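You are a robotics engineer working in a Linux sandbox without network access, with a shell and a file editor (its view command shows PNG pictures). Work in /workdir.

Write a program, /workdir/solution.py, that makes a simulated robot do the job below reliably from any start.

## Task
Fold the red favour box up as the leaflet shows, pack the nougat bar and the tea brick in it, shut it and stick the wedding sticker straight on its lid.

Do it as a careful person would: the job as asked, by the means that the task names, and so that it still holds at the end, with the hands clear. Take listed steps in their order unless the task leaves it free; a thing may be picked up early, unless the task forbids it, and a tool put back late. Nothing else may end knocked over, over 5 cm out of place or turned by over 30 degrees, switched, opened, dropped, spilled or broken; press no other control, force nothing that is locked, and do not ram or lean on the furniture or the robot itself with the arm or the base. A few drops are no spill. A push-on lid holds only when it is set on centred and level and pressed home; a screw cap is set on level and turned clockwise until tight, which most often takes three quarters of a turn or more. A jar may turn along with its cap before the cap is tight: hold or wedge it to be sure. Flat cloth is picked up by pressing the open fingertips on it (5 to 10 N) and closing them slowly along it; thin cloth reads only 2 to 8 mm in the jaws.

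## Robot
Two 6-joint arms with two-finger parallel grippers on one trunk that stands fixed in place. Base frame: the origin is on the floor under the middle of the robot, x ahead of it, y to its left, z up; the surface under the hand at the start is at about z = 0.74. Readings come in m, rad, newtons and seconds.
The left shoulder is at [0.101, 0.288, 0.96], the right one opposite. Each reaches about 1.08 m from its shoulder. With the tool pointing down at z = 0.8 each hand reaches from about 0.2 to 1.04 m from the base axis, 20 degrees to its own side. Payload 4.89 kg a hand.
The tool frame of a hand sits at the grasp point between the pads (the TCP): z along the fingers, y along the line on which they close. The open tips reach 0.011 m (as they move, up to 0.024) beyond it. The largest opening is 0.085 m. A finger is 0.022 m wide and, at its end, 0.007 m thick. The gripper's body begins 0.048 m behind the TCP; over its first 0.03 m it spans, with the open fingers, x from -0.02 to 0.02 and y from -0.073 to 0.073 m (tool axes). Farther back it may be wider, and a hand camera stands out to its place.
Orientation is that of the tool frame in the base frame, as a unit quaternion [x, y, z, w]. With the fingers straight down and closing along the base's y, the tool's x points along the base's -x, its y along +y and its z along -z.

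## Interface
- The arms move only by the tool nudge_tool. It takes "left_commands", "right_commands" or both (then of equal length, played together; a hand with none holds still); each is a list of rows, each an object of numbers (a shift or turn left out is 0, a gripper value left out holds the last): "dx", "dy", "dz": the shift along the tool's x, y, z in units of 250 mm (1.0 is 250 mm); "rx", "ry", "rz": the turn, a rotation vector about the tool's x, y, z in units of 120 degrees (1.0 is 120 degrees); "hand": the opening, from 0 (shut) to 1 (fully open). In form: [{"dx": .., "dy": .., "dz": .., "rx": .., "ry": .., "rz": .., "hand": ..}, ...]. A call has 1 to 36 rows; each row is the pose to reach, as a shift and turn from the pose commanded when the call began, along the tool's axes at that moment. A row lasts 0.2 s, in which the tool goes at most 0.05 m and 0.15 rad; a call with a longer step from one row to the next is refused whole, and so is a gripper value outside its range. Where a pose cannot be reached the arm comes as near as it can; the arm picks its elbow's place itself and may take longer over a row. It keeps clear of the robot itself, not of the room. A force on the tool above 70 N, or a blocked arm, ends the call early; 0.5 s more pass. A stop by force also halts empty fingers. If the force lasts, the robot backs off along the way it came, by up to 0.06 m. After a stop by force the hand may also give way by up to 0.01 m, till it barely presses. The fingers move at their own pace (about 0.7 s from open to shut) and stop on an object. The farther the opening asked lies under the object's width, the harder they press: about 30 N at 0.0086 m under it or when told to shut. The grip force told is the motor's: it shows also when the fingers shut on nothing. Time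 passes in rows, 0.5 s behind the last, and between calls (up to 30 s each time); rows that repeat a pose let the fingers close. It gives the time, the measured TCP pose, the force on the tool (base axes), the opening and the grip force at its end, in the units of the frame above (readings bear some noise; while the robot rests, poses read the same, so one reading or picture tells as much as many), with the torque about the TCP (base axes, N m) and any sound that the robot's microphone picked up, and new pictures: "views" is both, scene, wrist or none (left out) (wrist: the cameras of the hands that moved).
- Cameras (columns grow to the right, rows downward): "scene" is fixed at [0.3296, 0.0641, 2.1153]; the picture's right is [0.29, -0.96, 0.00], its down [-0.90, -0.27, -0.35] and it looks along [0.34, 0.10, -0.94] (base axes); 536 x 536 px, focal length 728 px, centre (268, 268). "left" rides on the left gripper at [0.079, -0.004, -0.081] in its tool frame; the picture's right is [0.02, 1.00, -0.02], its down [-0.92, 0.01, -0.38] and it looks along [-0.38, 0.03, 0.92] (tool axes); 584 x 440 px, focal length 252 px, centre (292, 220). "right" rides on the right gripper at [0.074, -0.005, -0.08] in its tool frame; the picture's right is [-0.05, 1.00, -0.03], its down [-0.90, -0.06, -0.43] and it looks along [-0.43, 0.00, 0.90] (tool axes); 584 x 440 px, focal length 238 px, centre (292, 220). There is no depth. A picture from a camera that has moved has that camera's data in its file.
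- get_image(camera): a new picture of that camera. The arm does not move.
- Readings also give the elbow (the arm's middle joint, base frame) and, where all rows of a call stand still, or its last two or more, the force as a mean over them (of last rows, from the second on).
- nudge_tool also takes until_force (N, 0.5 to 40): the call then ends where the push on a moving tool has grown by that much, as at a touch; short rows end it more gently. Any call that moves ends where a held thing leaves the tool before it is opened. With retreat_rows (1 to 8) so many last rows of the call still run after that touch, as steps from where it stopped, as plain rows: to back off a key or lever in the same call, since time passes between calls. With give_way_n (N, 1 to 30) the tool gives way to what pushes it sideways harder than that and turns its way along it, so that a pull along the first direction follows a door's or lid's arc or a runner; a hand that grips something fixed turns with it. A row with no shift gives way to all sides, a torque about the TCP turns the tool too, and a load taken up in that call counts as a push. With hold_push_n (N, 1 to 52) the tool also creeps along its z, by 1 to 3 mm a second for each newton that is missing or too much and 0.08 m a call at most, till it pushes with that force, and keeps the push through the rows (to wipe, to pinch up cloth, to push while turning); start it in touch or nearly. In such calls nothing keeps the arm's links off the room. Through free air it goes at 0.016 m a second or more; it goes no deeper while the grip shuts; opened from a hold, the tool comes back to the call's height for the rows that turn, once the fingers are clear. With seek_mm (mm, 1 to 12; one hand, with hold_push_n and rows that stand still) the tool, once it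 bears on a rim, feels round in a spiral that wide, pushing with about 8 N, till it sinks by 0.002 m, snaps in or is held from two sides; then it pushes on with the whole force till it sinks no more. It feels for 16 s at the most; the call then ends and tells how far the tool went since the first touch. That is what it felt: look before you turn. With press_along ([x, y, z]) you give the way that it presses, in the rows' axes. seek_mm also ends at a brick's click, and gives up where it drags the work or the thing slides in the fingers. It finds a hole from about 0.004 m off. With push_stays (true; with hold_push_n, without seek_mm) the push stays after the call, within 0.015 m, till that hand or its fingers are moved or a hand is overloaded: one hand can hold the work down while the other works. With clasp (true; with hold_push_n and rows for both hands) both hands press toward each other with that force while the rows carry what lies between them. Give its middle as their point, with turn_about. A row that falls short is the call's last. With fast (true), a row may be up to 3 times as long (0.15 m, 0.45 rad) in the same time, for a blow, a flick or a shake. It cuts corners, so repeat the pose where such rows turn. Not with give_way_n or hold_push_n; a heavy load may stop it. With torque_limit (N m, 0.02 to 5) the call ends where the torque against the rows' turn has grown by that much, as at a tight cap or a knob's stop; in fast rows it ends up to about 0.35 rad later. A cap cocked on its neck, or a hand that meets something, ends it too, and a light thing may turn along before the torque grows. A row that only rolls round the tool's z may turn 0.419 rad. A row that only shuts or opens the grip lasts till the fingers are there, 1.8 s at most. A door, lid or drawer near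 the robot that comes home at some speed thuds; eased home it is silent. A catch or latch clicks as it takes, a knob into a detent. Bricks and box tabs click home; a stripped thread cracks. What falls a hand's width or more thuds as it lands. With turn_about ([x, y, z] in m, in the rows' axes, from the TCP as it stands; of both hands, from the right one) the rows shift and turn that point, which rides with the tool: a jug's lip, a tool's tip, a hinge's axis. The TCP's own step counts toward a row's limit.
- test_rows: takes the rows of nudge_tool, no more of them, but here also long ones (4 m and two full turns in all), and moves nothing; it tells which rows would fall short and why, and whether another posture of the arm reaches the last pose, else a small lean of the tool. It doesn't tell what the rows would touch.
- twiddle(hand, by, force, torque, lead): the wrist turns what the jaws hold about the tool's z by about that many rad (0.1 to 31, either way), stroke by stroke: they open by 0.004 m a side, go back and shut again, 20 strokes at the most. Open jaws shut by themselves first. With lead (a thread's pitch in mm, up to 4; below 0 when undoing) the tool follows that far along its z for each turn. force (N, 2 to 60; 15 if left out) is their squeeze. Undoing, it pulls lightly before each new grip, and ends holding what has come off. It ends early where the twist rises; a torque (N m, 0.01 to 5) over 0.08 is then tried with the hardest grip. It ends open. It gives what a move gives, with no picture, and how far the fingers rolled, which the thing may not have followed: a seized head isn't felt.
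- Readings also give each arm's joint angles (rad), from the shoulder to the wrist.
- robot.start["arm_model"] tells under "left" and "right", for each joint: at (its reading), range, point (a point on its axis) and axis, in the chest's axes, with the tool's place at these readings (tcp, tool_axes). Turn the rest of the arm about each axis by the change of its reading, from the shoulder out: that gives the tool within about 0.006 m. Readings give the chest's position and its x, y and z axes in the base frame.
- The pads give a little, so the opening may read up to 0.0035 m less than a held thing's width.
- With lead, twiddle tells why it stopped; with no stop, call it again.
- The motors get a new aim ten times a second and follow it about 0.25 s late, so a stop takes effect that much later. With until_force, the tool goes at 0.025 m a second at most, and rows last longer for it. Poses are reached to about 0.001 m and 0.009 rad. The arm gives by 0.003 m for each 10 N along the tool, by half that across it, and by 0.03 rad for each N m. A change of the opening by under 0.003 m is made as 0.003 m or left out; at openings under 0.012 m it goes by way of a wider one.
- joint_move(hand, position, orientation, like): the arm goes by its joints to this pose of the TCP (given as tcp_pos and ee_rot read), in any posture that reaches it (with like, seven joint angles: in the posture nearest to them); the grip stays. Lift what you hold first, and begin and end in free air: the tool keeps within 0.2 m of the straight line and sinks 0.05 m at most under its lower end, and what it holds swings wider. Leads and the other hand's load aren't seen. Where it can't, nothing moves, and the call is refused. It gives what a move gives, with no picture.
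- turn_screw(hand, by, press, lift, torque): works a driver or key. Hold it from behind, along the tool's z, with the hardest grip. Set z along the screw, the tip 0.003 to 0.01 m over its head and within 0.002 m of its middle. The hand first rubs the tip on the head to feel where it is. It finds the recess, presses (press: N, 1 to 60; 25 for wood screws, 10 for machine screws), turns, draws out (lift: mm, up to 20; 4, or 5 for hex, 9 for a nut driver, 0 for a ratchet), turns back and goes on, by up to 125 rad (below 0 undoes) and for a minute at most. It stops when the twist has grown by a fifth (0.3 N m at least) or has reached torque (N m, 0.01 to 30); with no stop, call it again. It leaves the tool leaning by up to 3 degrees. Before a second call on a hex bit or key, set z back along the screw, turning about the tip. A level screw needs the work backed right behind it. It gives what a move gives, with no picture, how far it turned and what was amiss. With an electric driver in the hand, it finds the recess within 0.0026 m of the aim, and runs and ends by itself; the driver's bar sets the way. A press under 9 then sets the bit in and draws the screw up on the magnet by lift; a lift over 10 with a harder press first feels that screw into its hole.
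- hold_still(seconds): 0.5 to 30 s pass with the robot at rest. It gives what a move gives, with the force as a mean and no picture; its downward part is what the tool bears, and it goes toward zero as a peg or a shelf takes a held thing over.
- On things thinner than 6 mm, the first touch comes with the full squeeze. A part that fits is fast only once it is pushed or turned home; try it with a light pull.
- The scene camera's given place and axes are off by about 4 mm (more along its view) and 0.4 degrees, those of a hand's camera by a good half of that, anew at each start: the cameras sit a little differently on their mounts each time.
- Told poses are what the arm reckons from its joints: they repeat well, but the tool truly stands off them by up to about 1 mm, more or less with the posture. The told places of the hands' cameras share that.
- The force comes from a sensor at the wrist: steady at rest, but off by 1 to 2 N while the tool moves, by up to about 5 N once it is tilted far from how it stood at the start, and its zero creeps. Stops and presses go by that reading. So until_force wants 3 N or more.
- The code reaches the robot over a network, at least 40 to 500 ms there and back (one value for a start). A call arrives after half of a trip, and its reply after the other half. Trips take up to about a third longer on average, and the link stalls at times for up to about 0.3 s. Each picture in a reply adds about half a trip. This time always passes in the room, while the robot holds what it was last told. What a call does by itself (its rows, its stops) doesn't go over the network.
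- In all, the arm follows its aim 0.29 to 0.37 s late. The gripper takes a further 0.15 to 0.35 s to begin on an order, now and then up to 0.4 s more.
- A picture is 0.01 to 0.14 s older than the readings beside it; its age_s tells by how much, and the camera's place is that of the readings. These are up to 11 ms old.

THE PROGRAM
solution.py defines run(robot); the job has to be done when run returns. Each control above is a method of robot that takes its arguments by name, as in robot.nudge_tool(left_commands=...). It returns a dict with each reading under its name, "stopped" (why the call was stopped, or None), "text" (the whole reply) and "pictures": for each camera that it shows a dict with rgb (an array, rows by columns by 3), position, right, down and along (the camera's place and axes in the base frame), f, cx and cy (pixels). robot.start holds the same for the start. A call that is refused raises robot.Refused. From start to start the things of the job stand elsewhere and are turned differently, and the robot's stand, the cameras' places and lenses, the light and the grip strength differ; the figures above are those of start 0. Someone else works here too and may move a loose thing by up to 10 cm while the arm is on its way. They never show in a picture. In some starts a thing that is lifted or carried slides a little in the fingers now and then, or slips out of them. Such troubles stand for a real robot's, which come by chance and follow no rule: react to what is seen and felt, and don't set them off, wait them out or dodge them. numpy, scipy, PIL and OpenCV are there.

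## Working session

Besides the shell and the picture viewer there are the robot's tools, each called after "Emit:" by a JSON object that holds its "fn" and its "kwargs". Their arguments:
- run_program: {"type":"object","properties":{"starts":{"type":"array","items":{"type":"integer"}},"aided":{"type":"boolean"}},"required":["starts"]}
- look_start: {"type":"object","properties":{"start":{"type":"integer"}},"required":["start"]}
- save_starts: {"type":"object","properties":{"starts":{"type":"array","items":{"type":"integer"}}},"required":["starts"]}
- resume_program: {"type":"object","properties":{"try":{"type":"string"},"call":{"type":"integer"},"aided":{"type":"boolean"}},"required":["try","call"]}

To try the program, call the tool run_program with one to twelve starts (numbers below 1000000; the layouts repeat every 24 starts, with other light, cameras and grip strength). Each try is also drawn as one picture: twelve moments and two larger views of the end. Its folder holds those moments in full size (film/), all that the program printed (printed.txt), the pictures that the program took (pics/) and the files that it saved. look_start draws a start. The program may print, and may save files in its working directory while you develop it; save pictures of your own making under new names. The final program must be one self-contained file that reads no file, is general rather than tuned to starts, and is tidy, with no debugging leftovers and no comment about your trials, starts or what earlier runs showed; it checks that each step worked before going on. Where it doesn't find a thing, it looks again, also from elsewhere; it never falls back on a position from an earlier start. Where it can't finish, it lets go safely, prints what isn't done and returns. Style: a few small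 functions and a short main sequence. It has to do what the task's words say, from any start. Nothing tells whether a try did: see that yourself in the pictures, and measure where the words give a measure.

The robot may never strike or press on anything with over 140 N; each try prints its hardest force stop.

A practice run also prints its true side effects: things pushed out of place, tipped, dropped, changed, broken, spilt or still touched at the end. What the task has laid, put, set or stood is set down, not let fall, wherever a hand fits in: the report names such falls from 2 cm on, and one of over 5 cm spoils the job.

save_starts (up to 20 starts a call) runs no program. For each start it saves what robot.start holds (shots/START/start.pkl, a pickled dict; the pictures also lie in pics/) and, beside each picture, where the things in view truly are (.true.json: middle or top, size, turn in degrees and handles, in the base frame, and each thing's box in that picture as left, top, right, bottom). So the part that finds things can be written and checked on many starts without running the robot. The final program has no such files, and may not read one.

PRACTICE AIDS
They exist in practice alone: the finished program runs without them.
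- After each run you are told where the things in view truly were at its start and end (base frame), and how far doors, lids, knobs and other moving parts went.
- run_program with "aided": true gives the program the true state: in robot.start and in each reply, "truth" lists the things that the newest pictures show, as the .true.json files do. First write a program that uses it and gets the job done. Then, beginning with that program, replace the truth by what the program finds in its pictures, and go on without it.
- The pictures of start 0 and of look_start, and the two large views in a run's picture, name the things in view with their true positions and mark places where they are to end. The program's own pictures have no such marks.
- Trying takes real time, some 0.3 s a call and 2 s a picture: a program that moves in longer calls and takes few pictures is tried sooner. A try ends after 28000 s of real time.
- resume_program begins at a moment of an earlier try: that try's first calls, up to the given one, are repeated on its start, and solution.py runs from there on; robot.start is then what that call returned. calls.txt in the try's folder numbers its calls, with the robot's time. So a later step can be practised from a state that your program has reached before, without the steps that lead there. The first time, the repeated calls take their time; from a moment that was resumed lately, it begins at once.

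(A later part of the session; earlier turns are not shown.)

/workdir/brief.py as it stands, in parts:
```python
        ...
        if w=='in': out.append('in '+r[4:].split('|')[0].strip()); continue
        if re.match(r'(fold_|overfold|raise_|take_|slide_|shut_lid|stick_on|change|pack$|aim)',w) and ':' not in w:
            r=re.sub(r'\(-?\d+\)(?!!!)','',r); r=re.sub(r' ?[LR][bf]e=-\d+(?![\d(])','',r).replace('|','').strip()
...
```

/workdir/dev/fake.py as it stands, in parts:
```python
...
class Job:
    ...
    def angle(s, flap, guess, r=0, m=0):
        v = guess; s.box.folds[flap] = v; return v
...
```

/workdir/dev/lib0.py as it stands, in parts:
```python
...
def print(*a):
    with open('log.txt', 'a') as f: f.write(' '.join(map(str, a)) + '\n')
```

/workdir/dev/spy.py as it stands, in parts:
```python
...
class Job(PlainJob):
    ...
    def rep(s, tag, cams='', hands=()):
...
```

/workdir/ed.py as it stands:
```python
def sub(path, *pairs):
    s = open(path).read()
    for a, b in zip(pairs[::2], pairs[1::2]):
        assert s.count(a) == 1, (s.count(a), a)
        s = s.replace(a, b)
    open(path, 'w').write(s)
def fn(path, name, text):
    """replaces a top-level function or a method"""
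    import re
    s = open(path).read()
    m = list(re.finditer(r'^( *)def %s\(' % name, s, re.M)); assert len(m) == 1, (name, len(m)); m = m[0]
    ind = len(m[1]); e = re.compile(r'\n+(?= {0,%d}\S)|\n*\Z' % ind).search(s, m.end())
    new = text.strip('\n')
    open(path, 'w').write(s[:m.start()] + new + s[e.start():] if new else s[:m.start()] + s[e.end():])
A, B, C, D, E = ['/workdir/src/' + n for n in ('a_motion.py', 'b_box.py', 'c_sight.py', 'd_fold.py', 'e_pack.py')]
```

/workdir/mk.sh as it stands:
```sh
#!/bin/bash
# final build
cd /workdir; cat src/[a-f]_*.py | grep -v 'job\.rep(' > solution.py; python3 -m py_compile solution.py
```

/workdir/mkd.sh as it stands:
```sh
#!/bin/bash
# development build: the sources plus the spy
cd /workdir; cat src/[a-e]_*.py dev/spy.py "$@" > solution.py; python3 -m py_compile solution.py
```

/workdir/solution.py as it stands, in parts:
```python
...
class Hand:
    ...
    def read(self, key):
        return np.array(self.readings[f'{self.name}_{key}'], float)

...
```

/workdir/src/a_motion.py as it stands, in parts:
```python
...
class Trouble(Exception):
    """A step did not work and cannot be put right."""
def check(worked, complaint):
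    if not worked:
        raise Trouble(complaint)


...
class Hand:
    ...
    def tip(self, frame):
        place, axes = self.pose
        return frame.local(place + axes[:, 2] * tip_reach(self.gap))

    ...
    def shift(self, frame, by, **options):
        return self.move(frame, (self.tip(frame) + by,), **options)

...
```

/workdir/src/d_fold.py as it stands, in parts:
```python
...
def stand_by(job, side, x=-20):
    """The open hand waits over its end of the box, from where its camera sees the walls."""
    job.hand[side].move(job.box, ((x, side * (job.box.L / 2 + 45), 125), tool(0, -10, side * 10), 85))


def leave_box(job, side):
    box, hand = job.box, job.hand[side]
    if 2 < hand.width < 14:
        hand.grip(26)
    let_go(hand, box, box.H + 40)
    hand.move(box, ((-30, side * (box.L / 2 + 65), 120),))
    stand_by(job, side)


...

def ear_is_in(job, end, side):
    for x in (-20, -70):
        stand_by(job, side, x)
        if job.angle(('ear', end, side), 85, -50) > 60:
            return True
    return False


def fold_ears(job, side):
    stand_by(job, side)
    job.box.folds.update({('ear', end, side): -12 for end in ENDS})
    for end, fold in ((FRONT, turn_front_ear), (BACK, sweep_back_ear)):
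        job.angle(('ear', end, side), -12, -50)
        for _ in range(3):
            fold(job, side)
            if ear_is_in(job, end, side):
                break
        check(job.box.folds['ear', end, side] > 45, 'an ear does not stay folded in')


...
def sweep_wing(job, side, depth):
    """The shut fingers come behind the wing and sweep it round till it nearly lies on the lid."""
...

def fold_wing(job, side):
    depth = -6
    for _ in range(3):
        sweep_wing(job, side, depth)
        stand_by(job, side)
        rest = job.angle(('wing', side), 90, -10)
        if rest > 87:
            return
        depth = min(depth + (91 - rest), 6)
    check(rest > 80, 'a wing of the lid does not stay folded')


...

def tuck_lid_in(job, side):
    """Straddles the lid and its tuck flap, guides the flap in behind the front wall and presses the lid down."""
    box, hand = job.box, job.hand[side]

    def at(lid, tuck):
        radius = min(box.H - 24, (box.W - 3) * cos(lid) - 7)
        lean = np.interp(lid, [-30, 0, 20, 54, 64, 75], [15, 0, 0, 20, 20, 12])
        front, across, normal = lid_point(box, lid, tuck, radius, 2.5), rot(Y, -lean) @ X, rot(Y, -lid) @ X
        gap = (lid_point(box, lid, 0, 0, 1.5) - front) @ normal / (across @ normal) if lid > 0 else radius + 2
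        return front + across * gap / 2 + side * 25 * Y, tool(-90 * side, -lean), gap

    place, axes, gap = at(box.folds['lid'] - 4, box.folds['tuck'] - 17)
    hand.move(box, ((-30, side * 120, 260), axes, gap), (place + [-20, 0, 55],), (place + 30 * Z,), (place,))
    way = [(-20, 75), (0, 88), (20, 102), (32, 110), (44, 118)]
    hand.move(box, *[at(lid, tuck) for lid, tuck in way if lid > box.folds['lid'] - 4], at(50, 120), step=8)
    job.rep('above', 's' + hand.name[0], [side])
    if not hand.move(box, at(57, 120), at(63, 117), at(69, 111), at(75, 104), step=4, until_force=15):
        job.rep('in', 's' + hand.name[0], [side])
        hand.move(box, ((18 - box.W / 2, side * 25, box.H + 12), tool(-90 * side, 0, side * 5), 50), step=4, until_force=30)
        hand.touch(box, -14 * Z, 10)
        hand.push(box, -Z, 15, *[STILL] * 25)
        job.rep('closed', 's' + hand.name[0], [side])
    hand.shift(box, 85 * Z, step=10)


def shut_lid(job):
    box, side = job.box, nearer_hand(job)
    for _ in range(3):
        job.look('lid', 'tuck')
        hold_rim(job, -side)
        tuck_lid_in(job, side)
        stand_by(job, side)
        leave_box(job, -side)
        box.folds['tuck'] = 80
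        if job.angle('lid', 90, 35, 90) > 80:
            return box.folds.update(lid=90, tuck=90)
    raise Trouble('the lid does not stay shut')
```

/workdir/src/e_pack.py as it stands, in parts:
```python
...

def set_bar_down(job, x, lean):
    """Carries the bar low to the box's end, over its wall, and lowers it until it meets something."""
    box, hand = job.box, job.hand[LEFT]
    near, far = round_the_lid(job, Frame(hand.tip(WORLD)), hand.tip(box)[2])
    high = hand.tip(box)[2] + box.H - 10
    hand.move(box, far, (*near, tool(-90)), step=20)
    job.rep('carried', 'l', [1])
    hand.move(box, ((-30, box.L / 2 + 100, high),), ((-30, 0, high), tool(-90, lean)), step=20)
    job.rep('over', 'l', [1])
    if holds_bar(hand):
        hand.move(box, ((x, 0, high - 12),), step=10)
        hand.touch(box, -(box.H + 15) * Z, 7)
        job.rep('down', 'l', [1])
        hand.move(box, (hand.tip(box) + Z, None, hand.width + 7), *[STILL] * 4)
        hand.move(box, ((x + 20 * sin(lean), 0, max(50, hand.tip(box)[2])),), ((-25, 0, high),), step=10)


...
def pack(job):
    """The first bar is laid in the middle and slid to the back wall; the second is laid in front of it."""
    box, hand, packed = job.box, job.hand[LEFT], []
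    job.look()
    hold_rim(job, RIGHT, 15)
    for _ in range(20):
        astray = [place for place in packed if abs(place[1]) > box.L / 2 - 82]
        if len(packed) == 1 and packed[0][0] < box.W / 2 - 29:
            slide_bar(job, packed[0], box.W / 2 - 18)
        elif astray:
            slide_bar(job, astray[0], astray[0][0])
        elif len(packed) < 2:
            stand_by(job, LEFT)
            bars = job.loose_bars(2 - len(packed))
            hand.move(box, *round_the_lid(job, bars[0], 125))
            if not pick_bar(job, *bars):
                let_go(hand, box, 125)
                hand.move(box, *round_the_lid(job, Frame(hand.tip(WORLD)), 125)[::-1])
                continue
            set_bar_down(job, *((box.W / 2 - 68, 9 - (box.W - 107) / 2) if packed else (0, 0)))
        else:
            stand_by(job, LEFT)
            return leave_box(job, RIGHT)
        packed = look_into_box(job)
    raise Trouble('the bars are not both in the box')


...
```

```bash
cd /workdir; python3 - <<'E'
from ed import *
fn(D, 'fold_wing', '''
def fold_wing(job, side):
    for depth in (-6, -6, -1):
        sweep_wing(job, side, depth)
        if is_folded(job, side, ('wing', side), 90, 78):
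            return
    raise Trouble('a wing of the lid does not stay folded')
''')
fn(D, 'ear_is_in', '')
sub(D, 'if ear_is_in(job, end, side):', "if is_folded(job, side, ('ear', end, side), 85, 60):", '''def leave_box(job, side):''', '''def is_folded(job, side, flap, expected, enough):
    """Whether the flap stands at a wide enough angle; if it seems not to, the hand looks from another place."""
    for x in (-20, -70):
        stand_by(job, side, x)
        if job.angle(flap, expected, -50) > enough:
            return True
    return False


def leave_box(job, side):''', '''        job.rep('closed', 's' + hand.name[0], [side])
    hand.shift(box, 85 * Z, step=10)
''', '''        job.rep('closed', 's' + hand.name[0], [side])
    went_down = hand.tip(box)[2] < box.H + 5
    hand.shift(box, 85 * Z, step=10)
    return went_down
''', '''        tuck_lid_in(job, side)
        stand_by''', '''        went_down = tuck_lid_in(job, side)
        stand_by''', '''        if job.angle('lid', 90, 35, 90) > 80:
            return''', '''        if job.angle('lid', 90, 35, 90) > 75:
            check(went_down, 'the lid does not go all the way down')
            return''')
sub(E, 'abs(place[1]) > box.L / 2 - 82', 'abs(place[1]) > max(box.L / 2 - 87, 3)', 'packed[0][0] < box.W / 2 - 29', 'packed[0][0] < box.W / 2 - 27', 'box.W / 2 - 18)', 'box.W / 2 - 12)',
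 '''set_bar_down(job, *((box.W / 2 - 68, 9 - (box.W - 107) / 2) if packed else (0, 0)))''', '''set_bar_down(job, min(packed[0][0] - 43, box.W / 2 - 68) if packed else 0)''',
 'def set_bar_down(job, x, lean):', 'def set_bar_down(job, x):', '''    high = hand.tip(box)[2] + box.H - 10
''', '''    high, lean = hand.tip(box)[2] + box.H - 10, np.clip(-x - 5.5, 0, 11)
''')
sub('/workdir/brief.py', "change|pack$|aim)", "change|pack$|aim|is_folded)")
E
./mkd.sh; grep -n -B3 -A3 'def fold_ears' src/d_fold.py
```

```text
300-    hand.move(box, *way[-2:4:-1], ((0, side * (box.L / 2 + 40), 50),), step=15)
301-
302-
303:def fold_ears(job, side):
304-    stand_by(job, side)
305-    job.box.folds.update({('ear', end, side): -12 for end in ENDS})
306-    for end, fold in ((FRONT, turn_front_ear), (BACK, sweep_back_ear)):
```

Emit:
{"fn": "run_program", "kwargs": {"starts": [62,63,64,65,66,67,68,69,70,71], "aided": true}}

```text
start 62: the program ran to its end; ended at 1179 s after 511 calls; force stops 0; side effects: none; picture: runs/066_start62/film.png
truly, at the start (base frame, m): red favour box middle [0.761, -0.074, 0.75], turned -77.0 degrees; nougat bar middle [0.958, 0.214, 0.758], turned -152.0 degrees; red favour box inside top [0.765, -0.073, 0.751], turned -77.0 degrees; tea brick middle [0.8, 0.322, 0.758], turned -13.0 degrees; wedding sticker middle [0.886, -0.313, 0.823], turned -90.0 degrees; red favour box left inner wall middle [0.719, 0.111, 0.75], turned to 0.0 degrees (shut 90.0, open 0.0); red favour box right front ear middle [0.706, -0.203, 0.75], turned to -0.0 degrees (shut 90.0, open 0.0); red favour box left wall top middle [0.726, 0.079, 0.75], turned to 0.0 degrees (shut 90.0, open 0.0); red favour box front wall middle [0.679, -0.093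, 0.75], turned to 0.0 degrees (shut 90.0, open 0.0); red favour box left outer wall middle [0.733, 0.046, 0.75], turned to -0.0 degrees (shut 90.0, open 0.0); red favour box left front ear middle [0.655, 0.018, 0.75], turned to -0.0 degrees (shut 90.0, open 0.0); red favour box right outer wall middle [0.788, -0.194, 0.75], turned to -0.0 degrees (shut 90.0, open 0.0); red favour box right wall top middle [0.795, -0.227, 0.75], turned to 0.0 degrees (shut 90.0, open 0.0); red favour box left back ear middle [0.816, 0.054, 0.75], turned to 0.0 degrees (shut 90.0, open 0.0); red favour box right inner wall middle [0.803, -0.259, 0.75], turned to 0.0 degrees (shut 90.0, open 0.0)
truly, at the end (base frame, m): wedding sticker middle [0.69, -0.091, 0.809], turned -98.0 degrees; red favour box right wall top middle [0.681, -0.16, 0.81], turned to 92.0 degrees (shut 90.0, open 0.0); red favour box right outer wall middle [0.68, -0.164, 0.78], turned to 89.5 degrees (shut 90.0, open 0.0); red favour box right inner wall middle [0.682, -0.157, 0.78], turned to 87.3 degrees (shut 90.0, open 0.0); red favour box right lid wing middle [0.684, -0.152, 0.786], turned to 91.6 degrees (shut 90.0, open 0.0)
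truly, parts that move: red favour box left inner wall turns from 90 (shut) to 0 (open) degrees: 0 at the start, 0 to 111 on the way, 90 at the end; red favour box right front ear turns from 90 (shut) to 0 (open) degrees: -0 at the start, -24.1 to 140.2 on the way, 89.5 at the end; red favour box left wall top turns from 90 (shut) to 0 (open) degrees: 0 at the start, -2.8 to 92.3 on the way, 89.3 at the end; red favour box front wall turns from 90 (shut) to 0 (open) degrees: 0 at the start, -18.3 to 146.8 on the way, 89.4 at the end; red favour box left outer wall turns from 90 (shut) to 0 (open) degrees: -0 at the start, -1 to 92 on the way, 89.5 at the end; red favour box left front ear turns from 90 (shut) to 0 (open) degrees: -0 at the start, -24.1 to 139.2 on the way, 89.5 at the end; red favour box right outer wall turns from 90 (shut) to 0 (open) degrees: -0 at the start, -0.8 to 90.4 on the way, 89.5 at the end; red favour box right wall top turns from 90 (shut) to 0 (open) degrees: 0 at the start, -2.9 to 95.9 on the way, 92 at the end

start 63: the program ran to its end; ended at 1151 s after 547 calls; force stops 0; side effects: none; picture: runs/066_start63/film.png
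truly, at the start (base frame, m): red favour box middle [0.763, 0.123, 0.736], turned -84.0 degrees; nougat bar middle [0.833, 0.36, 0.744], turned 98.0 degrees; red favour box inside top [0.768, 0.124, 0.737], turned -84.0 degrees; tea brick middle [0.702, 0.414, 0.744], turned -162.0 degrees; wedding sticker middle [0.985, -0.273, 0.809], turned -71.0 degrees; red favour box left front ear middle [0.663, 0.233, 0.736], turned to -0.0 degrees (shut 90.0, open 0.0); red favour box left inner wall middle [0.742, 0.32, 0.736], turned to 0.0 degrees (shut 90.0, open 0.0); red favour box left wall top middle [0.745, 0.286, 0.736], turned to 0.0 degrees (shut 90.0, open 0.0); red favour box right front ear middle [0.689, -0.006, 0.736], turned to -0.0 degrees (shut 90.0, open 0.0); red favour box left outer wall middle [0.749, 0.252, 0.736], turned to -0.0 degrees (shut 90.0, open 0.0); red favour box right inner wall middle [0.785, -0.074, 0.736], turned to 0.0 degrees (shut 90.0, open 0.0); red favour box right wall top middle [0.781, -0.04, 0.736], turned to 0.0 degrees (shut 90.0, open 0.0); red favour box right outer wall middle [0.778, -0.006, 0.736], turned to -0.0 degrees (shut 90.0, open 0.0); red favour box front wall middle [0.675, 0.113, 0.736], turned to 0.0 degrees (shut 90.0, open 0.0); red favour box left back ear middle [0.838, 0.252, 0.736], turned to 0.0 degrees (shut 90.0, open 0.0); red favour box right back ear middle [0.864, 0.013, 0.736], turned to 0.0 degrees (shut 90.0, open 0.0)
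truly, at the end (base frame, m): wedding sticker middle [0.704, 0.104, 0.797], turned -88.0 degrees; red favour box left wall top middle [0.698, 0.218, 0.798], turned to 90.3 degrees (shut 90.0, open 0.0); red favour box left inner wall middle [0.698, 0.214, 0.767], turned to 89.1 degrees (shut 90.0, open 0.0); red favour box front wall middle [0.644, 0.12, 0.767], turned to 89.4 degrees (shut 90.0, open 0.0); red favour box tuck flap middle [0.647, 0.12, 0.766], turned to 88.1 degrees (shut 90.0, open 0.0); red favour box lid middle [0.703, 0.123, 0.796], turned to 91.5 degrees (shut 90.0, open 0.0)
truly, parts that move: red favour box left front ear turns from 90 (shut) to 0 (open) degrees: -0 at the start, -26.3 to 138.4 on the way, 89.5 at the end; red favour box left inner wall turns from 90 (shut) to 0 (open) degrees: 0 at the start, 0 to 110.8 on the way, 89.1 at the end; red favour box left wall top turns from 90 (shut) to 0 (open) degrees: 0 at the start, -3.3 to 92.6 on the way, 90.3 at the end; red favour box right front ear turns from 90 (shut) to 0 (open) degrees: -0 at the start, -26.3 to 140.3 on the way, 89.5 at the end; red favour box left outer wall turns from 90 (shut) to 0 (open) degrees: -0 at the start, -0 to 91.4 on the way, 89.6 at the end; red favour box right inner wall turns from 90 (shut) to 0 (open) degrees: 0 at the start, 0 to 109.5 on the way, 87.1 at the end; red favour box right wall top turns from 90 (shut) to 0 (open) degrees: 0 at the start, -3.1 to 97.9 on the way, 92.2 at the end; red favour box right outer wall turns from 90 (shut) to 0 (open) degrees: -0 at the start, -1.2 to 90.4 on the way, 89.6 at the end

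start 64: the program ran to its end; ended at 1195 s after 503 calls; force stops 0; side effects: none; picture: runs/066_start64/film.png
truly, at the start (base frame, m): red favour box middle [0.708, 0.178, 0.747], turned -89.0 degrees; nougat bar middle [0.696, 0.559, 0.755], turned -104.0 degrees; red favour box inside top [0.712, 0.178, 0.748], turned -89.0 degrees; tea brick middle [0.838, 0.501, 0.755], turned 172.0 degrees; wedding sticker middle [0.844, -0.121, 0.82], turned -81.0 degrees; red favour box right inner wall middle [0.711, -0.011, 0.747], turned to 0.0 degrees (shut 90.0, open 0.0); red favour box right wall top middle [0.71, 0.021, 0.747], turned to 0.0 degrees (shut 90.0, open 0.0); red favour box right front ear middle [0.627, 0.061, 0.747], turned to -0.0 degrees (shut 90.0, open 0.0); red favour box right outer wall middle [0.71, 0.053, 0.747], turned to -0.0 degrees (shut 90.0, open 0.0); label feeder middle [0.889, -0.113, 0.783], turned -81.0 degrees; red favour box right back ear middle [0.792, 0.063, 0.747], turned to 0.0 degrees (shut 90.0, open 0.0); red favour box front wall middle [0.625, 0.177, 0.747], turned to 0.0 degrees (shut 90.0, open 0.0); red favour box right lid wing middle [0.875, 0.075, 0.747], turned to 0.0 degrees (shut 90.0, open 0.0); red favour box left inner wall middle [0.705, 0.367, 0.747], turned to 0.0 degrees (shut 90.0, open 0.0); red favour box back wall middle [0.792, 0.179, 0.747], turned to -0.0 degrees (shut 90.0, open 0.0); red favour box left wall top middle [0.706, 0.335, 0.747], turned to 0.0 degrees (shut 90.0, open 0.0)
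truly, at the end (base frame, m): wedding sticker middle [0.687, 0.2, 0.805], turned -87.0 degrees; red favour box left wall top middle [0.674, 0.313, 0.805], turned to 90.1 degrees (shut 90.0, open 0.0); red favour box left inner wall middle [0.674, 0.309, 0.776], turned to 89.2 degrees (shut 90.0, open 0.0); red favour box front wall middle [0.625, 0.217, 0.776], turned to 89.4 degrees (shut 90.0, open 0.0); red favour box tuck flap middle [0.628, 0.217, 0.775], turned to 88.1 degrees (shut 90.0, open 0.0); red favour box lid middle [0.68, 0.221, 0.803], turned to 91.5 degrees (shut 90.0, open 0.0); red favour box back wall middle [0.734, 0.224, 0.776], turned to 91.0 degrees (shut 90.0, open 0.0); red favour box right wall top middle [0.686, 0.128, 0.805], turned to 91.4 degrees (shut 90.0, open 0.0); red favour box right lid wing middle [0.687, 0.138, 0.782], turned to 92.5 degrees (shut 90.0, open 0.0); red favour box right inner wall middle [0.686, 0.132, 0.776], turned to 87.9 degrees (shut 90.0, open 0.0); red favour box right outer wall middle [0.686, 0.125, 0.776], turned to 89.5 degrees (shut 90.0, open 0.0)
truly, parts that move: red favour box right inner wall turns from 90 (shut) to 0 (open) degrees: 0 at the start, 0 to 108.5 on the way, 87.9 at the end; red favour box right wall top turns from 90 (shut) to 0 (open) degrees: 0 at the start, -3 to 94.2 on the way, 91.4 at the end; red favour box right front ear turns from 90 (shut) to 0 (open) degrees: -0 at the start, -24.5 to 137.9 on the way, 89.5 at the end; red favour box right outer wall turns from 90 (shut) to 0 (open) degrees: -0 at the start, -0.9 to 90.5 on the way, 89.5 at the end; red favour box right back ear turns from 90 (shut) to 0 (open) degrees: 0 at the start, -27.8 to 152.1 on the way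, 90.4 at the end; red favour box front wall turns from 90 (shut) to 0 (open) degrees: 0 at the start, -18.8 to 146.8 on the way, 89.4 at the end; red favour box right lid wing turns from 90 (shut) to 0 (open) degrees: 0 at the start, 0 to 156.8 on the way, 92.5 at the end; red favour box left inner wall turns from 90 (shut) to 0 (open) degrees: 0 at the start, 0 to 110.6 on the way, 89.2 at the end

start 65: the program ran to its end; ended at 1109 s after 511 calls; force stops 0; side effects: none; picture: runs/066_start65/film.png
truly, at the start (base frame, m): red favour box middle [0.728, -0.194, 0.739], turned -129.0 degrees; nougat bar middle [0.772, 0.152, 0.747], turned 23.0 degrees; red favour box inside top [0.732, -0.197, 0.74], turned -129.0 degrees; tea brick middle [0.963, 0.083, 0.747], turned -24.0 degrees; wedding sticker middle [0.859, -0.497, 0.812], turned -101.0 degrees; red favour box right inner wall middle [0.597, -0.358, 0.739], turned to 0.0 degrees (shut 90.0, open 0.0); red favour box right wall top middle [0.62, -0.328, 0.739], turned to 0.0 degrees (shut 90.0, open 0.0); red favour box right front ear middle [0.58, -0.232, 0.739], turned to -0.0 degrees (shut 90.0, open 0.0); red favour box right outer wall middle [0.644, -0.299, 0.739], turned to -0.0 degrees (shut 90.0, open 0.0); red favour box left front ear middle [0.732, -0.041, 0.739], turned to -0.0 degrees (shut 90.0, open 0.0); red favour box right back ear middle [0.724, -0.346, 0.739], turned to 0.0 degrees (shut 90.0, open 0.0); red favour box front wall middle [0.655, -0.136, 0.739], turned to 0.0 degrees (shut 90.0, open 0.0); red favour box left inner wall middle [0.859, -0.03, 0.739], turned to 0.0 degrees (shut 90.0, open 0.0); red favour box left wall top middle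 [0.836, -0.059, 0.739], turned to 0.0 degrees (shut 90.0, open 0.0); red favour box left outer wall middle [0.812, -0.089, 0.739], turned to -0.0 degrees (shut 90.0, open 0.0); red favour box back wall middle [0.801, -0.252, 0.739], turned to -0.0 degrees (shut 90.0, open 0.0)
truly, at the end (base frame, m): wedding sticker middle [0.684, -0.195, 0.808], turned -101.0 degrees; red favour box right wall top middle [0.668, -0.268, 0.809], turned to 86.7 degrees (shut 90.0, open 0.0); red favour box right outer wall middle [0.667, -0.271, 0.774], turned to 89.6 degrees (shut 90.0, open 0.0); red favour box right inner wall middle [0.669, -0.264, 0.775], turned to 92.7 degrees (shut 90.0, open 0.0); red favour box right lid wing middle [0.671, -0.26, 0.78], turned to 89.7 degrees (shut 90.0, open 0.0); red favour box front wall middle [0.628, -0.162, 0.773], turned to 89.4 degrees (shut 90.0, open 0.0); red favour box tuck flap middle [0.631, -0.163, 0.772], turned to 88.1 degrees (shut 90.0, open 0.0); red favour box lid middle [0.687, -0.174, 0.806], turned to 91.5 degrees (shut 90.0, open 0.0)
truly, parts that move: red favour box right inner wall turns from 90 (shut) to 0 (open) degrees: 0 at the start, 0 to 115 on the way, 92.7 at the end; red favour box right wall top turns from 90 (shut) to 0 (open) degrees: 0 at the start, -3 to 89.1 on the way, 86.7 at the end; red favour box right front ear turns from 90 (shut) to 0 (open) degrees: -0 at the start, -27.8 to 137.9 on the way, 89.5 at the end; red favour box right outer wall turns from 90 (shut) to 0 (open) degrees: -0 at the start, -1.2 to 92.6 on the way, 89.6 at the end; red favour box left front ear turns from 90 (shut) to 0 (open) degrees: -0 at the start, -27.8 to 138.1 on the way, 90 at the end; red favour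 box right back ear turns from 90 (shut) to 0 (open) degrees: 0 at the start, -27.8 to 172 on the way, 89.9 at the end; red favour box front wall turns from 90 (shut) to 0 (open) degrees: 0 at the start, -18.6 to 148.3 on the way, 89.4 at the end; red favour box left inner wall turns from 90 (shut) to 0 (open) degrees: 0 at the start, 0 to 107.3 on the way, 87.2 at the end

start 66: the program ran to its end; ended at 1011 s after 508 calls; force stops 0; side effects: none; picture: runs/066_start66/film.png
truly, at the start (base frame, m): red favour box middle [0.739, 0.118, 0.742], turned -98.0 degrees; nougat bar middle [0.9, 0.279, 0.75], turned -34.0 degrees; red favour box inside top [0.744, 0.118, 0.743], turned -98.0 degrees; tea brick middle [1.047, 0.232, 0.75], turned 124.0 degrees; wedding sticker middle [0.794, -0.247, 0.815], turned -132.0 degrees; red favour box right inner wall middle [0.715, -0.065, 0.742], turned to 0.0 degrees (shut 90.0, open 0.0); red favour box left front ear middle [0.67, 0.243, 0.742], turned to -0.0 degrees (shut 90.0, open 0.0); red favour box left inner wall middle [0.763, 0.302, 0.742], turned to 0.0 degrees (shut 90.0, open 0.0); red favour box left wall top middle [0.759, 0.27, 0.742], turned to 0.0 degrees (shut 90.0, open 0.0); red favour box right wall top middle [0.719, -0.034, 0.742], turned to 0.0 degrees (shut 90.0, open 0.0); red favour box left outer wall middle [0.755, 0.239, 0.742], turned to -0.0 degrees (shut 90.0, open 0.0); red favour box right front ear middle [0.64, 0.016, 0.742], turned to -0.0 degrees (shut 90.0, open 0.0); red favour box right outer wall middle [0.723, -0.002, 0.742], turned to -0.0 degrees (shut 90.0, open 0.0); label feeder middle [0.827, -0.278, 0.778], turned -132.0 degrees;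 red favour box left back ear middle [0.838, 0.221, 0.742], turned to 0.0 degrees (shut 90.0, open 0.0); red favour box front wall middle [0.654, 0.129, 0.742], turned to -0.0 degrees (shut 90.0, open 0.0)
truly, at the end (base frame, m): wedding sticker middle [0.747, 0.084, 0.799], turned -95.0 degrees; red favour box left wall top middle [0.756, 0.193, 0.799], turned to 90.5 degrees (shut 90.0, open 0.0)
truly, parts that move: red favour box right inner wall turns from 90 (shut) to 0 (open) degrees: 0 at the start, 0 to 109.7 on the way, 87.9 at the end; red favour box left front ear turns from 90 (shut) to 0 (open) degrees: -0 at the start, -25.5 to 140.4 on the way, 89.5 at the end; red favour box left inner wall turns from 90 (shut) to 0 (open) degrees: 0 at the start, 0 to 110.7 on the way, 88.8 at the end; red favour box left wall top turns from 90 (shut) to 0 (open) degrees: 0 at the start, -2.7 to 93.1 on the way, 90.5 at the end; red favour box right wall top turns from 90 (shut) to 0 (open) degrees: 0 at the start, -2.9 to 94.3 on the way, 91.4 at the end; red favour box left outer wall turns from 90 (shut) to 0 (open) degrees: -0 at the start, -0 to 91 on the way, 89.5 at the end; red favour box right front ear turns from 90 (shut) to 0 (open) degrees: -0 at the start, -25.5 to 137.7 on the way, 89.5 at the end; red favour box right outer wall turns from 90 (shut) to 0 (open) degrees: -0 at the start, -1.2 to 90.5 on the way, 89.5 at the end

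start 67: the program ran to its end; ended at 1007 s after 498 calls; force stops 0; side effects: none; picture: runs/066_start67/film.png
truly, at the start (base frame, m): red favour box middle [0.718, 0.087, 0.746], turned -74.0 degrees; nougat bar middle [0.732, 0.422, 0.755], turned 15.0 degrees; red favour box inside top [0.722, 0.088, 0.748], turned -74.0 degrees; tea brick middle [0.908, 0.407, 0.755], turned -100.0 degrees; wedding sticker middle [0.952, -0.075, 0.819], turned -76.0 degrees; red favour box right front ear middle [0.671, -0.053, 0.746], turned to -0.0 degrees (shut 90.0, open 0.0); red favour box front wall middle [0.637, 0.065, 0.746], turned to -0.0 degrees (shut 90.0, open 0.0); red favour box right outer wall middle [0.753, -0.039, 0.746], turned to -0.0 degrees (shut 90.0, open 0.0); red favour box right wall top middle [0.762, -0.07, 0.746], turned to 0.0 degrees (shut 90.0, open 0.0); red favour box left inner wall middle [0.664, 0.276, 0.746], turned to 0.0 degrees (shut 90.0, open 0.0); red favour box right inner wall middle [0.771, -0.101, 0.746], turned to 0.0 degrees (shut 90.0, open 0.0); red favour box left wall top middle [0.673, 0.245, 0.746], turned to 0.0 degrees (shut 90.0, open 0.0); red favour box left front ear middle [0.604, 0.183, 0.746], turned to -0.0 degrees (shut 90.0, open 0.0); red favour box left outer wall middle [0.682, 0.214, 0.746], turned to -0.0 degrees (shut 90.0, open 0.0); red favour box right back ear middle [0.831, -0.008, 0.746], turned to 0.0 degrees (shut 90.0, open 0.0); red favour box back wall middle [0.799, 0.11, 0.746], turned to -0.0 degrees (shut 90.0, open 0.0)
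truly, at the end (base frame, m): red favour box middle [0.714, 0.121, 0.746], turned -87.0 degrees; wedding sticker middle [0.716, 0.1, 0.804], turned -88.0 degrees; red favour box left wall top middle [0.71, 0.219, 0.805], turned to 88.8 degrees (shut 90.0, open 0.0); red favour box left inner wall middle [0.71, 0.215, 0.776], turned to 90.5 degrees (shut 90.0, open 0.0); red favour box front wall middle [0.659, 0.118, 0.775], turned to 89.4 degrees (shut 90.0, open 0.0); red favour box tuck flap middle [0.662, 0.118, 0.774], turned to 88.1 degrees (shut 90.0, open 0.0)
truly, parts that move: red favour box right front ear turns from 90 (shut) to 0 (open) degrees: -0 at the start, -23.6 to 140.1 on the way, 89.5 at the end; red favour box front wall turns from 90 (shut) to 0 (open) degrees: -0 at the start, -19 to 146.6 on the way, 89.4 at the end; red favour box right outer wall turns from 90 (shut) to 0 (open) degrees: -0 at the start, -1.9 to 90.5 on the way, 89.5 at the end; red favour box right wall top turns from 90 (shut) to 0 (open) degrees: 0 at the start, -2.9 to 96.1 on the way, 91.6 at the end; red favour box left inner wall turns from 90 (shut) to 0 (open) degrees: 0 at the start, 0 to 110.9 on the way, 90.5 at the end; red favour box right inner wall turns from 90 (shut) to 0 (open) degrees: 0 at the start, 0 to 109.3 on the way, 87.7 at the end; red favour box left wall top turns from 90 (shut) to 0 (open) degrees: 0 at the start, -2.9 to 91.4 on the way, 88.8 at the end; red favour box left front ear turns from 90 (shut) to 0 (open) degrees: -0 at the start, -23.6 to 138.7 on the way, 89.5 at the end

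start 68: the program ran to its end; ended at 1061 s after 505 calls; force stops 0; side effects: none; picture: runs/066_start68/film.png
truly, at the start (base frame, m): red favour box middle [0.735, 0.101, 0.743], turned -102.0 degrees; nougat bar middle [0.812, 0.403, 0.752], turned -177.0 degrees; red favour box inside top [0.739, 0.1, 0.745], turned -102.0 degrees; tea brick middle [0.976, 0.355, 0.752], turned -82.0 degrees; wedding sticker middle [0.905, -0.286, 0.816], turned -91.0 degrees; red favour box right front ear middle [0.624, -0.001, 0.743], turned to -0.0 degrees (shut 90.0, open 0.0); red favour box right inner wall middle [0.693, -0.093, 0.743], turned to 0.0 degrees (shut 90.0, open 0.0); red favour box left inner wall middle [0.777, 0.295, 0.743], turned to 0.0 degrees (shut 90.0, open 0.0); red favour box right wall top middle [0.7, -0.061, 0.743], turned to 0.0 degrees (shut 90.0, open 0.0); red favour box left front ear middle [0.677, 0.24, 0.743], turned to -0.0 degrees (shut 90.0, open 0.0); red favour box left wall top middle [0.77, 0.262, 0.743], turned to 0.0 degrees (shut 90.0, open 0.0); red favour box right outer wall middle [0.707, -0.028, 0.743], turned to -0.0 degrees (shut 90.0, open 0.0); red favour box left outer wall middle [0.763, 0.23, 0.743], turned to -0.0 degrees (shut 90.0, open 0.0); red favour box front wall middle [0.649, 0.119, 0.743], turned to 0.0 degrees (shut 90.0, open 0.0); red favour box left back ear middle [0.846, 0.203, 0.743], turned to 0.0 degrees (shut 90.0, open 0.0); red favour box right back ear middle [0.793, -0.038, 0.743], turned to 0.0 degrees (shut 90.0, open 0.0)
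truly, at the end (base frame, m): wedding sticker middle [0.707, 0.083, 0.804], turned -89.0 degrees; red favour box left wall top middle [0.699, 0.199, 0.804], turned to 90.9 degrees (shut 90.0, open 0.0); red favour box left inner wall middle [0.699, 0.195, 0.774], turned to 88.4 degrees (shut 90.0, open 0.0); red favour box front wall middle [0.643, 0.1, 0.773], turned to 89.4 degrees (shut 90.0, open 0.0); red favour box tuck flap middle [0.646, 0.1, 0.772], turned to 88.1 degrees (shut 90.0, open 0.0)
truly, parts that move: red favour box right front ear turns from 90 (shut) to 0 (open) degrees: -0 at the start, -25.1 to 138.8 on the way, 89.5 at the end; red favour box right inner wall turns from 90 (shut) to 0 (open) degrees: 0 at the start, 0 to 107.6 on the way, 87.7 at the end; red favour box left inner wall turns from 90 (shut) to 0 (open) degrees: 0 at the start, 0 to 110.9 on the way, 88.4 at the end; red favour box right wall top turns from 90 (shut) to 0 (open) degrees: 0 at the start, -3.1 to 94.5 on the way, 91.7 at the end; red favour box left front ear turns from 90 (shut) to 0 (open) degrees: -0 at the start, -25.1 to 137.2 on the way, 89.5 at the end; red favour box left wall top turns from 90 (shut) to 0 (open) degrees: 0 at the start, -3.2 to 93.5 on the way, 90.9 at the end; red favour box right outer wall turns from 90 (shut) to 0 (open) degrees: -0 at the start, -2.8 to 90.4 on the way, 89.5 at the end; red favour box left outer wall turns from 90 (shut) to 0 (open) degrees: -0 at the start, -0 to 90.4 on the way, 89.5 at the end

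start 69: the program ran to its end; ended at 1200 s after 517 calls; force stops 0; side effects: none; picture: runs/066_start69/film.png
truly, at the start (base frame, m): red favour box middle [0.763, -0.001, 0.738], turned -121.0 degrees; nougat bar middle [1.057, 0.206, 0.746], turned 94.0 degrees; red favour box inside top [0.766, -0.003, 0.739], turned -121.0 degrees; tea brick middle [0.823, 0.322, 0.746], turned 50.0 degrees; wedding sticker middle [0.866, -0.284, 0.81], turned -128.0 degrees; red favour box left front ear middle [0.749, 0.139, 0.738], turned to -0.0 degrees (shut 90.0, open 0.0); red favour box front wall middle [0.69, 0.042, 0.738], turned to 0.0 degrees (shut 90.0, open 0.0); red favour box left outer wall middle [0.826, 0.106, 0.738], turned to -0.0 degrees (shut 90.0, open 0.0); red favour box right inner wall middle [0.664, -0.167, 0.738], turned to 0.0 degrees (shut 90.0, open 0.0); red favour box left wall top middle [0.844, 0.135, 0.738], turned to 0.0 degrees (shut 90.0, open 0.0); red favour box right front ear middle [0.633, -0.056, 0.738], turned to -0.0 degrees (shut 90.0, open 0.0); red favour box right wall top middle [0.681, -0.138, 0.738], turned to 0.0 degrees (shut 90.0, open 0.0); red favour box left inner wall middle [0.861, 0.165, 0.738], turned to 0.0 degrees (shut 90.0, open 0.0); red favour box right outer wall middle [0.699, -0.108, 0.738], turned to -0.0 degrees (shut 90.0, open 0.0); red favour box right back ear middle [0.777, -0.141, 0.738], turned to 0.0 degrees (shut 90.0, open 0.0); red favour box left back ear middle [0.893, 0.053, 0.738], turned to 0.0 degrees (shut 90.0, open 0.0)
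truly, at the end (base frame, m): wedding sticker middle [0.688, -0.013, 0.799], turned -109.0 degrees; red favour box right wall top middle [0.665, -0.08, 0.8], turned to 91.7 degrees (shut 90.0, open 0.0)
truly, parts that move: red favour box left front ear turns from 90 (shut) to 0 (open) degrees: -0 at the start, -25.6 to 138.2 on the way, 89.5 at the end; red favour box front wall turns from 90 (shut) to 0 (open) degrees: 0 at the start, -19.3 to 147.4 on the way, 89.4 at the end; red favour box left outer wall turns from 90 (shut) to 0 (open) degrees: -0 at the start, -0 to 91.6 on the way, 89.6 at the end; red favour box right inner wall turns from 90 (shut) to 0 (open) degrees: 0 at the start, 0 to 107.5 on the way, 87.6 at the end; red favour box left wall top turns from 90 (shut) to 0 (open) degrees: 0 at the start, -3.3 to 90.8 on the way, 89 at the end; red favour box right front ear turns from 90 (shut) to 0 (open) degrees: -0 at the start, -25.6 to 140 on the way, 89.5 at the end; red favour box right wall top turns from 90 (shut) to 0 (open) degrees: 0 at the start, -3.5 to 95 on the way, 91.7 at the end; red favour box left inner wall turns from 90 (shut) to 0 (open) degrees: 0 at the start, 0 to 110.8 on the way, 90.3 at the end

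start 70: the program ran to its end; ended at 1253 s after 517 calls; force stops 0; side effects: none; picture: runs/066_start70/film.png
truly, at the start (base frame, m): red favour box middle [0.73, -0.022, 0.748], turned -101.0 degrees; nougat bar middle [0.962, 0.176, 0.756], turned -95.0 degrees; red favour box inside top [0.734, -0.023, 0.749], turned -101.0 degrees; tea brick middle [1.04, 0.282, 0.756], turned 95.0 degrees; wedding sticker middle [0.884, -0.391, 0.821], turned -129.0 degrees; red favour box right inner wall middle [0.691, -0.213, 0.748], turned to 0.0 degrees (shut 90.0, open 0.0); red favour box right wall top middle [0.698, -0.179, 0.748], turned to 0.0 degrees (shut 90.0, open 0.0); red favour box left front ear middle [0.667, 0.107, 0.748], turned to -0.0 degrees (shut 90.0, open 0.0); red favour box right front ear middle [0.621, -0.117, 0.748], turned to -0.0 degrees (shut 90.0, open 0.0); red favour box right outer wall middle [0.705, -0.144, 0.748], turned to -0.0 degrees (shut 90.0, open 0.0); red favour box front wall middle [0.643, -0.004, 0.748], turned to -0.0 degrees (shut 90.0, open 0.0); red favour box right back ear middle [0.793, -0.152, 0.748], turned to 0.0 degrees (shut 90.0, open 0.0); red favour box left wall top middle [0.762, 0.135, 0.748], turned to 0.0 degrees (shut 90.0, open 0.0); red favour box left inner wall middle [0.769, 0.169, 0.748], turned to 0.0 degrees (shut 90.0, open 0.0); red favour box left outer wall middle [0.755, 0.1, 0.748], turned to -0.0 degrees (shut 90.0, open 0.0); label feeder middle [0.918, -0.419, 0.784], turned -129.0 degrees
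truly, at the end (base frame, m): wedding sticker middle [0.736, -0.041, 0.811], turned -96.0 degrees
truly, parts that move: red favour box right inner wall turns from 90 (shut) to 0 (open) degrees: 0 at the start, 0 to 107.5 on the way, 87.4 at the end; red favour box right wall top turns from 90 (shut) to 0 (open) degrees: 0 at the start, -3.3 to 94.5 on the way, 91.9 at the end; red favour box left front ear turns from 90 (shut) to 0 (open) degrees: -0 at the start, -24.5 to 140.1 on the way, 89.5 at the end; red favour box right front ear turns from 90 (shut) to 0 (open) degrees: -0 at the start, -24.5 to 140.1 on the way, 89.5 at the end; red favour box right outer wall turns from 90 (shut) to 0 (open) degrees: -0 at the start, -1.3 to 90.4 on the way, 89.6 at the end; red favour box front wall turns from 90 (shut) to 0 (open) degrees: -0 at the start, -18.2 to 146.9 on the way, 89.4 at the end; red favour box right back ear turns from 90 (shut) to 0 (open) degrees: 0 at the start, -27.8 to 151.5 on the way, 89.5 at the end; red favour box left wall top turns from 90 (shut) to 0 (open) degrees: 0 at the start, -3.2 to 89.4 on the way, 86.8 at the end

start 71: the program ran to its end; ended at 1116 s after 515 calls; force stops 0; side effects: none; picture: runs/066_start71/film.png
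truly, at the start (base frame, m): red favour box middle [0.755, -0.002, 0.75], turned -110.0 degrees; nougat bar middle [1.031, 0.159, 0.758], turned 15.0 degrees; red favour box inside top [0.759, -0.004, 0.751], turned -110.0 degrees; tea brick middle [0.883, 0.317, 0.758], turned -93.0 degrees; wedding sticker middle [0.785, -0.311, 0.822], turned -96.0 degrees; red favour box left front ear middle [0.713, 0.132, 0.75], turned to -0.0 degrees (shut 90.0, open 0.0); red favour box front wall middle [0.674, 0.027, 0.75], turned to 0.0 degrees (shut 90.0, open 0.0); red favour box left inner wall middle [0.82, 0.18, 0.75], turned to 0.0 degrees (shut 90.0, open 0.0); red favour box left wall top middle [0.809, 0.147, 0.75], turned to 0.0 degrees (shut 90.0, open 0.0); red favour box right inner wall middle [0.69, -0.184, 0.75], turned to 0.0 degrees (shut 90.0, open 0.0); red favour box left outer wall middle [0.797, 0.114, 0.75], turned to -0.0 degrees (shut 90.0, open 0.0); label feeder middle [0.83, -0.315, 0.786], turned -96.0 degrees; red favour box right wall top middle [0.702, -0.152, 0.75], turned to 0.0 degrees (shut 90.0, open 0.0); red favour box right outer wall middle [0.714, -0.118, 0.75], turned to -0.0 degrees (shut 90.0, open 0.0); red favour box right front ear middle [0.637, -0.079, 0.75], turned to -0.0 degrees (shut 90.0, open 0.0); red favour box right back ear middle [0.798, -0.136, 0.75], turned to 0.0 degrees (shut 90.0, open 0.0)
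truly, at the end (base frame, m): wedding sticker middle [0.74, 0.049, 0.813], turned -103.0 degrees
truly, parts that move: red favour box left front ear turns from 90 (shut) to 0 (open) degrees: -0 at the start, -27.7 to 139.9 on the way, 89.5 at the end; red favour box front wall turns from 90 (shut) to 0 (open) degrees: 0 at the start, -19.3 to 148.1 on the way, 89.4 at the end; red favour box left inner wall turns from 90 (shut) to 0 (open) degrees: 0 at the start, 0 to 109.4 on the way, 86.8 at the end; red favour box left wall top turns from 90 (shut) to 0 (open) degrees: 0 at the start, -3.2 to 95.1 on the way, 92.5 at the end; red favour box right inner wall turns from 90 (shut) to 0 (open) degrees: 0 at the start, 0 to 110.9 on the way, 93.8 at the end; red favour box left outer wall turns from 90 (shut) to 0 (open) degrees: -0 at the start, -1.4 to 90.4 on the way, 89.6 at the end; red favour box right wall top turns from 90 (shut) to 0 (open) degrees: 0 at the start, -2.9 to 89.4 on the way, 85.5 at the end; red favour box right outer wall turns from 90 (shut) to 0 (open) degrees: -0 at the start, -0.5 to 92.2 on the way, 89.6 at the end
```

```bash
cd /workdir; python3 brief.py 066 | sed -E 's/(; ([LR](fe=(7[6-9]|80)|be=(8[5-9]|9[0-6])|i=(3[3-9]|4[0-9])|o=(4[0-4]|39) [LR]i=3[2-8]|o=(89|90|91)[^;]*|w=(8[5-9]|9[0-4]))|F=(4[3-6]|8[6-9])|B=(5[0-5]|8[0-9])|lid=-3[3-7]( tuck=6[0-3])?|#[0-9]+ edge mv[^;e]*))+;/;/g'
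```

```text
066_start62  [186 107  60; #224 shut 9.4/28; kk; #288 shut 9.4/36; kk; #327 Lw=66(92)!!; tuck=62; down z11; in 0,-1; in 28,-0; down z26; in 28,-0 -16,2; closed lid=91; lid=89; pinched 8/0; aloft 2,-20,130/-0/39; lid=91; #509 stuck -0,-20/0.2 (-0,-21/0/3); DONE 2106
066_start63  [197 117  62; #224 shut 9.7/24; kk; #289 shut 9.7/18; kk; Rw=90 B=89; #357 bar near None; down z11; in 0,-0; in 31,-1; in 37,-1; #418 set_bar_down:1386 stopped: stopped in row 4 (left hand): the held thing left the tool; the commanded pose is now the measured one; in 37,-1; down z24; in 37,-1 -10,-1; closed lid=91; #482 mv 3,6/1 lid=89; pinched 16/0; aloft 2,-20,132/-1/39; lid=89; #545 stuck 0,-20/-0.9 (1,-20/-1/2); DONE 2014
066_start64  [190 109.   58; #60 tilt1/z1 F=89; F=81; #222 shut 9.6/34; kk; #286 shut 9.6/34; kk; #325 Lw=85(93)!!; down z10; in -1,-3; in 24,-1; in 31,-2; down z26; in 31,-2 -14,-7; closed lid=91; lid=87; pinched 5/0; aloft 6,-20,126/-1/39; lid=90; #501 stuck 6,-22/-0.3 (5,-22/-1/3); DONE 2118
066_start65  [198.  116  69; #120 Rfe=89(78)!!; #131 mv -13,2/-4 Rbe=101; #224 shut 9.1/19; kk; #287 shut 9.5/17; kk; Rw=84; down z9; in -0,-0; in 33,-0; down z24; in 33,-0 -10,-0; closed lid=91; lid=94; pinched -0/0; aloft 3,-19,139/-0/40; lid=91; #509 stuck 2,-23/-0.1 (2,-22/0/2); DONE 2010
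066_start66  [185 114  57; #50 tilt1/z1 F=89; Li=53; #213 shut 9.7/21 box 4,0,2/-1/1; kk; #277 shut 9.7/32; kk; down z10; in -1,-2; in 25,-1; in 36,-0; down z24; in 36,-0 -11,2; closed lid=91; lid=90; pinched -38/0; aloft 3,-20,127/-1/40; lid=90; #506 stuck 1,-20/-0.3 (1,-20/-0/2); DONE 1853
066_start67  [203 110.   58; #211 shut 9.5/32; kk; #275 shut 9.2/42; kk; down z10; in -0,-1; in 22,-0; in 33,-1; down z26; in 33,0 -14,1; closed lid=91; lid=89; pinched 11/32; aloft 3,-20,128/-1/39; lid=91; #496 stuck 0,-21/-0.7 (1,-21/-1/3); DONE 1837
066_start68  [203 115  60; #96 tilt1/z2 B=82; F=80; #223 shut 9.7/19 box 4,1,3/-1/1; kk; B=88 F=88; #289 shut 9.7/25; kk; down z10; in -1,-1; in 26,-2; in 36,-2; down z25; in 36,-2 -10,0; closed lid=91; lid=90; pinched -2/0; aloft 8,-18,128/0/39; lid=89; #503 stuck 6,-19/-0.1 (6,-18/0/2); DONE 1926
066_start69  [185 108  62; #129 Lbe=104(92)!!; #222 shut 9.3/41; kk; #286 shut 9.3/41 B=90; kk; down z11; in 0,-3; in 29,-1; #392 bar near None; down z26; in 29,-1 -15,0; closed lid=91; lid=91; pinched -20/33; aloft 4,-19,131/-1/39; lid=93; #515 stuck 2,-20/-0.6 (0,-20/-1/3); DONE 2099
066_start70  [184 114  63; #50 tilt1/z1 F=89; #119 mv -8,0/2 Lbe=96; #212 shut 9.2/42; kk; #276 shut 9.7/43; kk; #294 Rw=84(92)!!; lid=-33 tuck=61 B=90; down z11; in 0,0; in 30,-1; in 35,-1; down z24; in 34,-1 -13,-0; closed lid=91; lid=89; pinched -32/0; aloft 2,-21,133/1/39; lid=90; #515 stuck -0,-22/1.3 (0,-22/1/2); DONE 2236
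066_start71  [181 109  63; #119 mv -7,-0/-2 Rbe=94; #212 shut 9.6/26 box 1,-0,4/0/1; kk; Lo=40 Li=34 B=88; #276 shut 9.3/39; kk; down z10; in -0,-0; in 26,-1; in 34,-0; down z26; in 34,-0 -14,-0; closed lid=91; lid=88; pinched 8/32; aloft 4,-20,133/-1/39; lid=89; #513 stuck 0,-21/0.1 (1,-20/1/3); DONE 2027
```

```bash
cd /workdir; cp -r src /tmp/src_066; ./mk.sh; python3 - <<'E'
import ast,re,collections
s=open('solution.py').read(); t=ast.parse(s)
words=collections.Counter(re.findall(r'\w+',s))
for n in ast.walk(t):
    if isinstance(n,(ast.FunctionDef,ast.ClassDef)) and words[n.name]<2 and n.name!='run': print('unused',n.name)
    if isinstance(n,ast.FunctionDef):
        st={x.id for x in ast.walk(n) if isinstance(x,ast.Name) and isinstance(x.ctx,ast.Store)}|{a.arg for a in n.args.args}; ld={x.id for x in ast.walk(n) if isinstance(x,ast.Name) and isinstance(x.ctx,ast.Load)}
        if st-ld-{'_','self'}: print(n.name,st-ld-{'_','self'})
        if n.end_lineno-n.lineno>24: print('long',n.name,n.end_lineno-n.lineno)
for n in t.body:
    if isinstance(n,ast.Assign):
        for x in ast.walk(n):
            if isinstance(x,ast.Name) and words[x.id]<2: print('unused',x.id)
print(max(map(len,s.split('\n'))), s.count('\n'), re.findall(r'.*(?:#|open\(|truth|rep\().*',s))
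E
```

```text
unused any_edge
find_blank {'labels'}
long best_spot 26
138 1522 []
```

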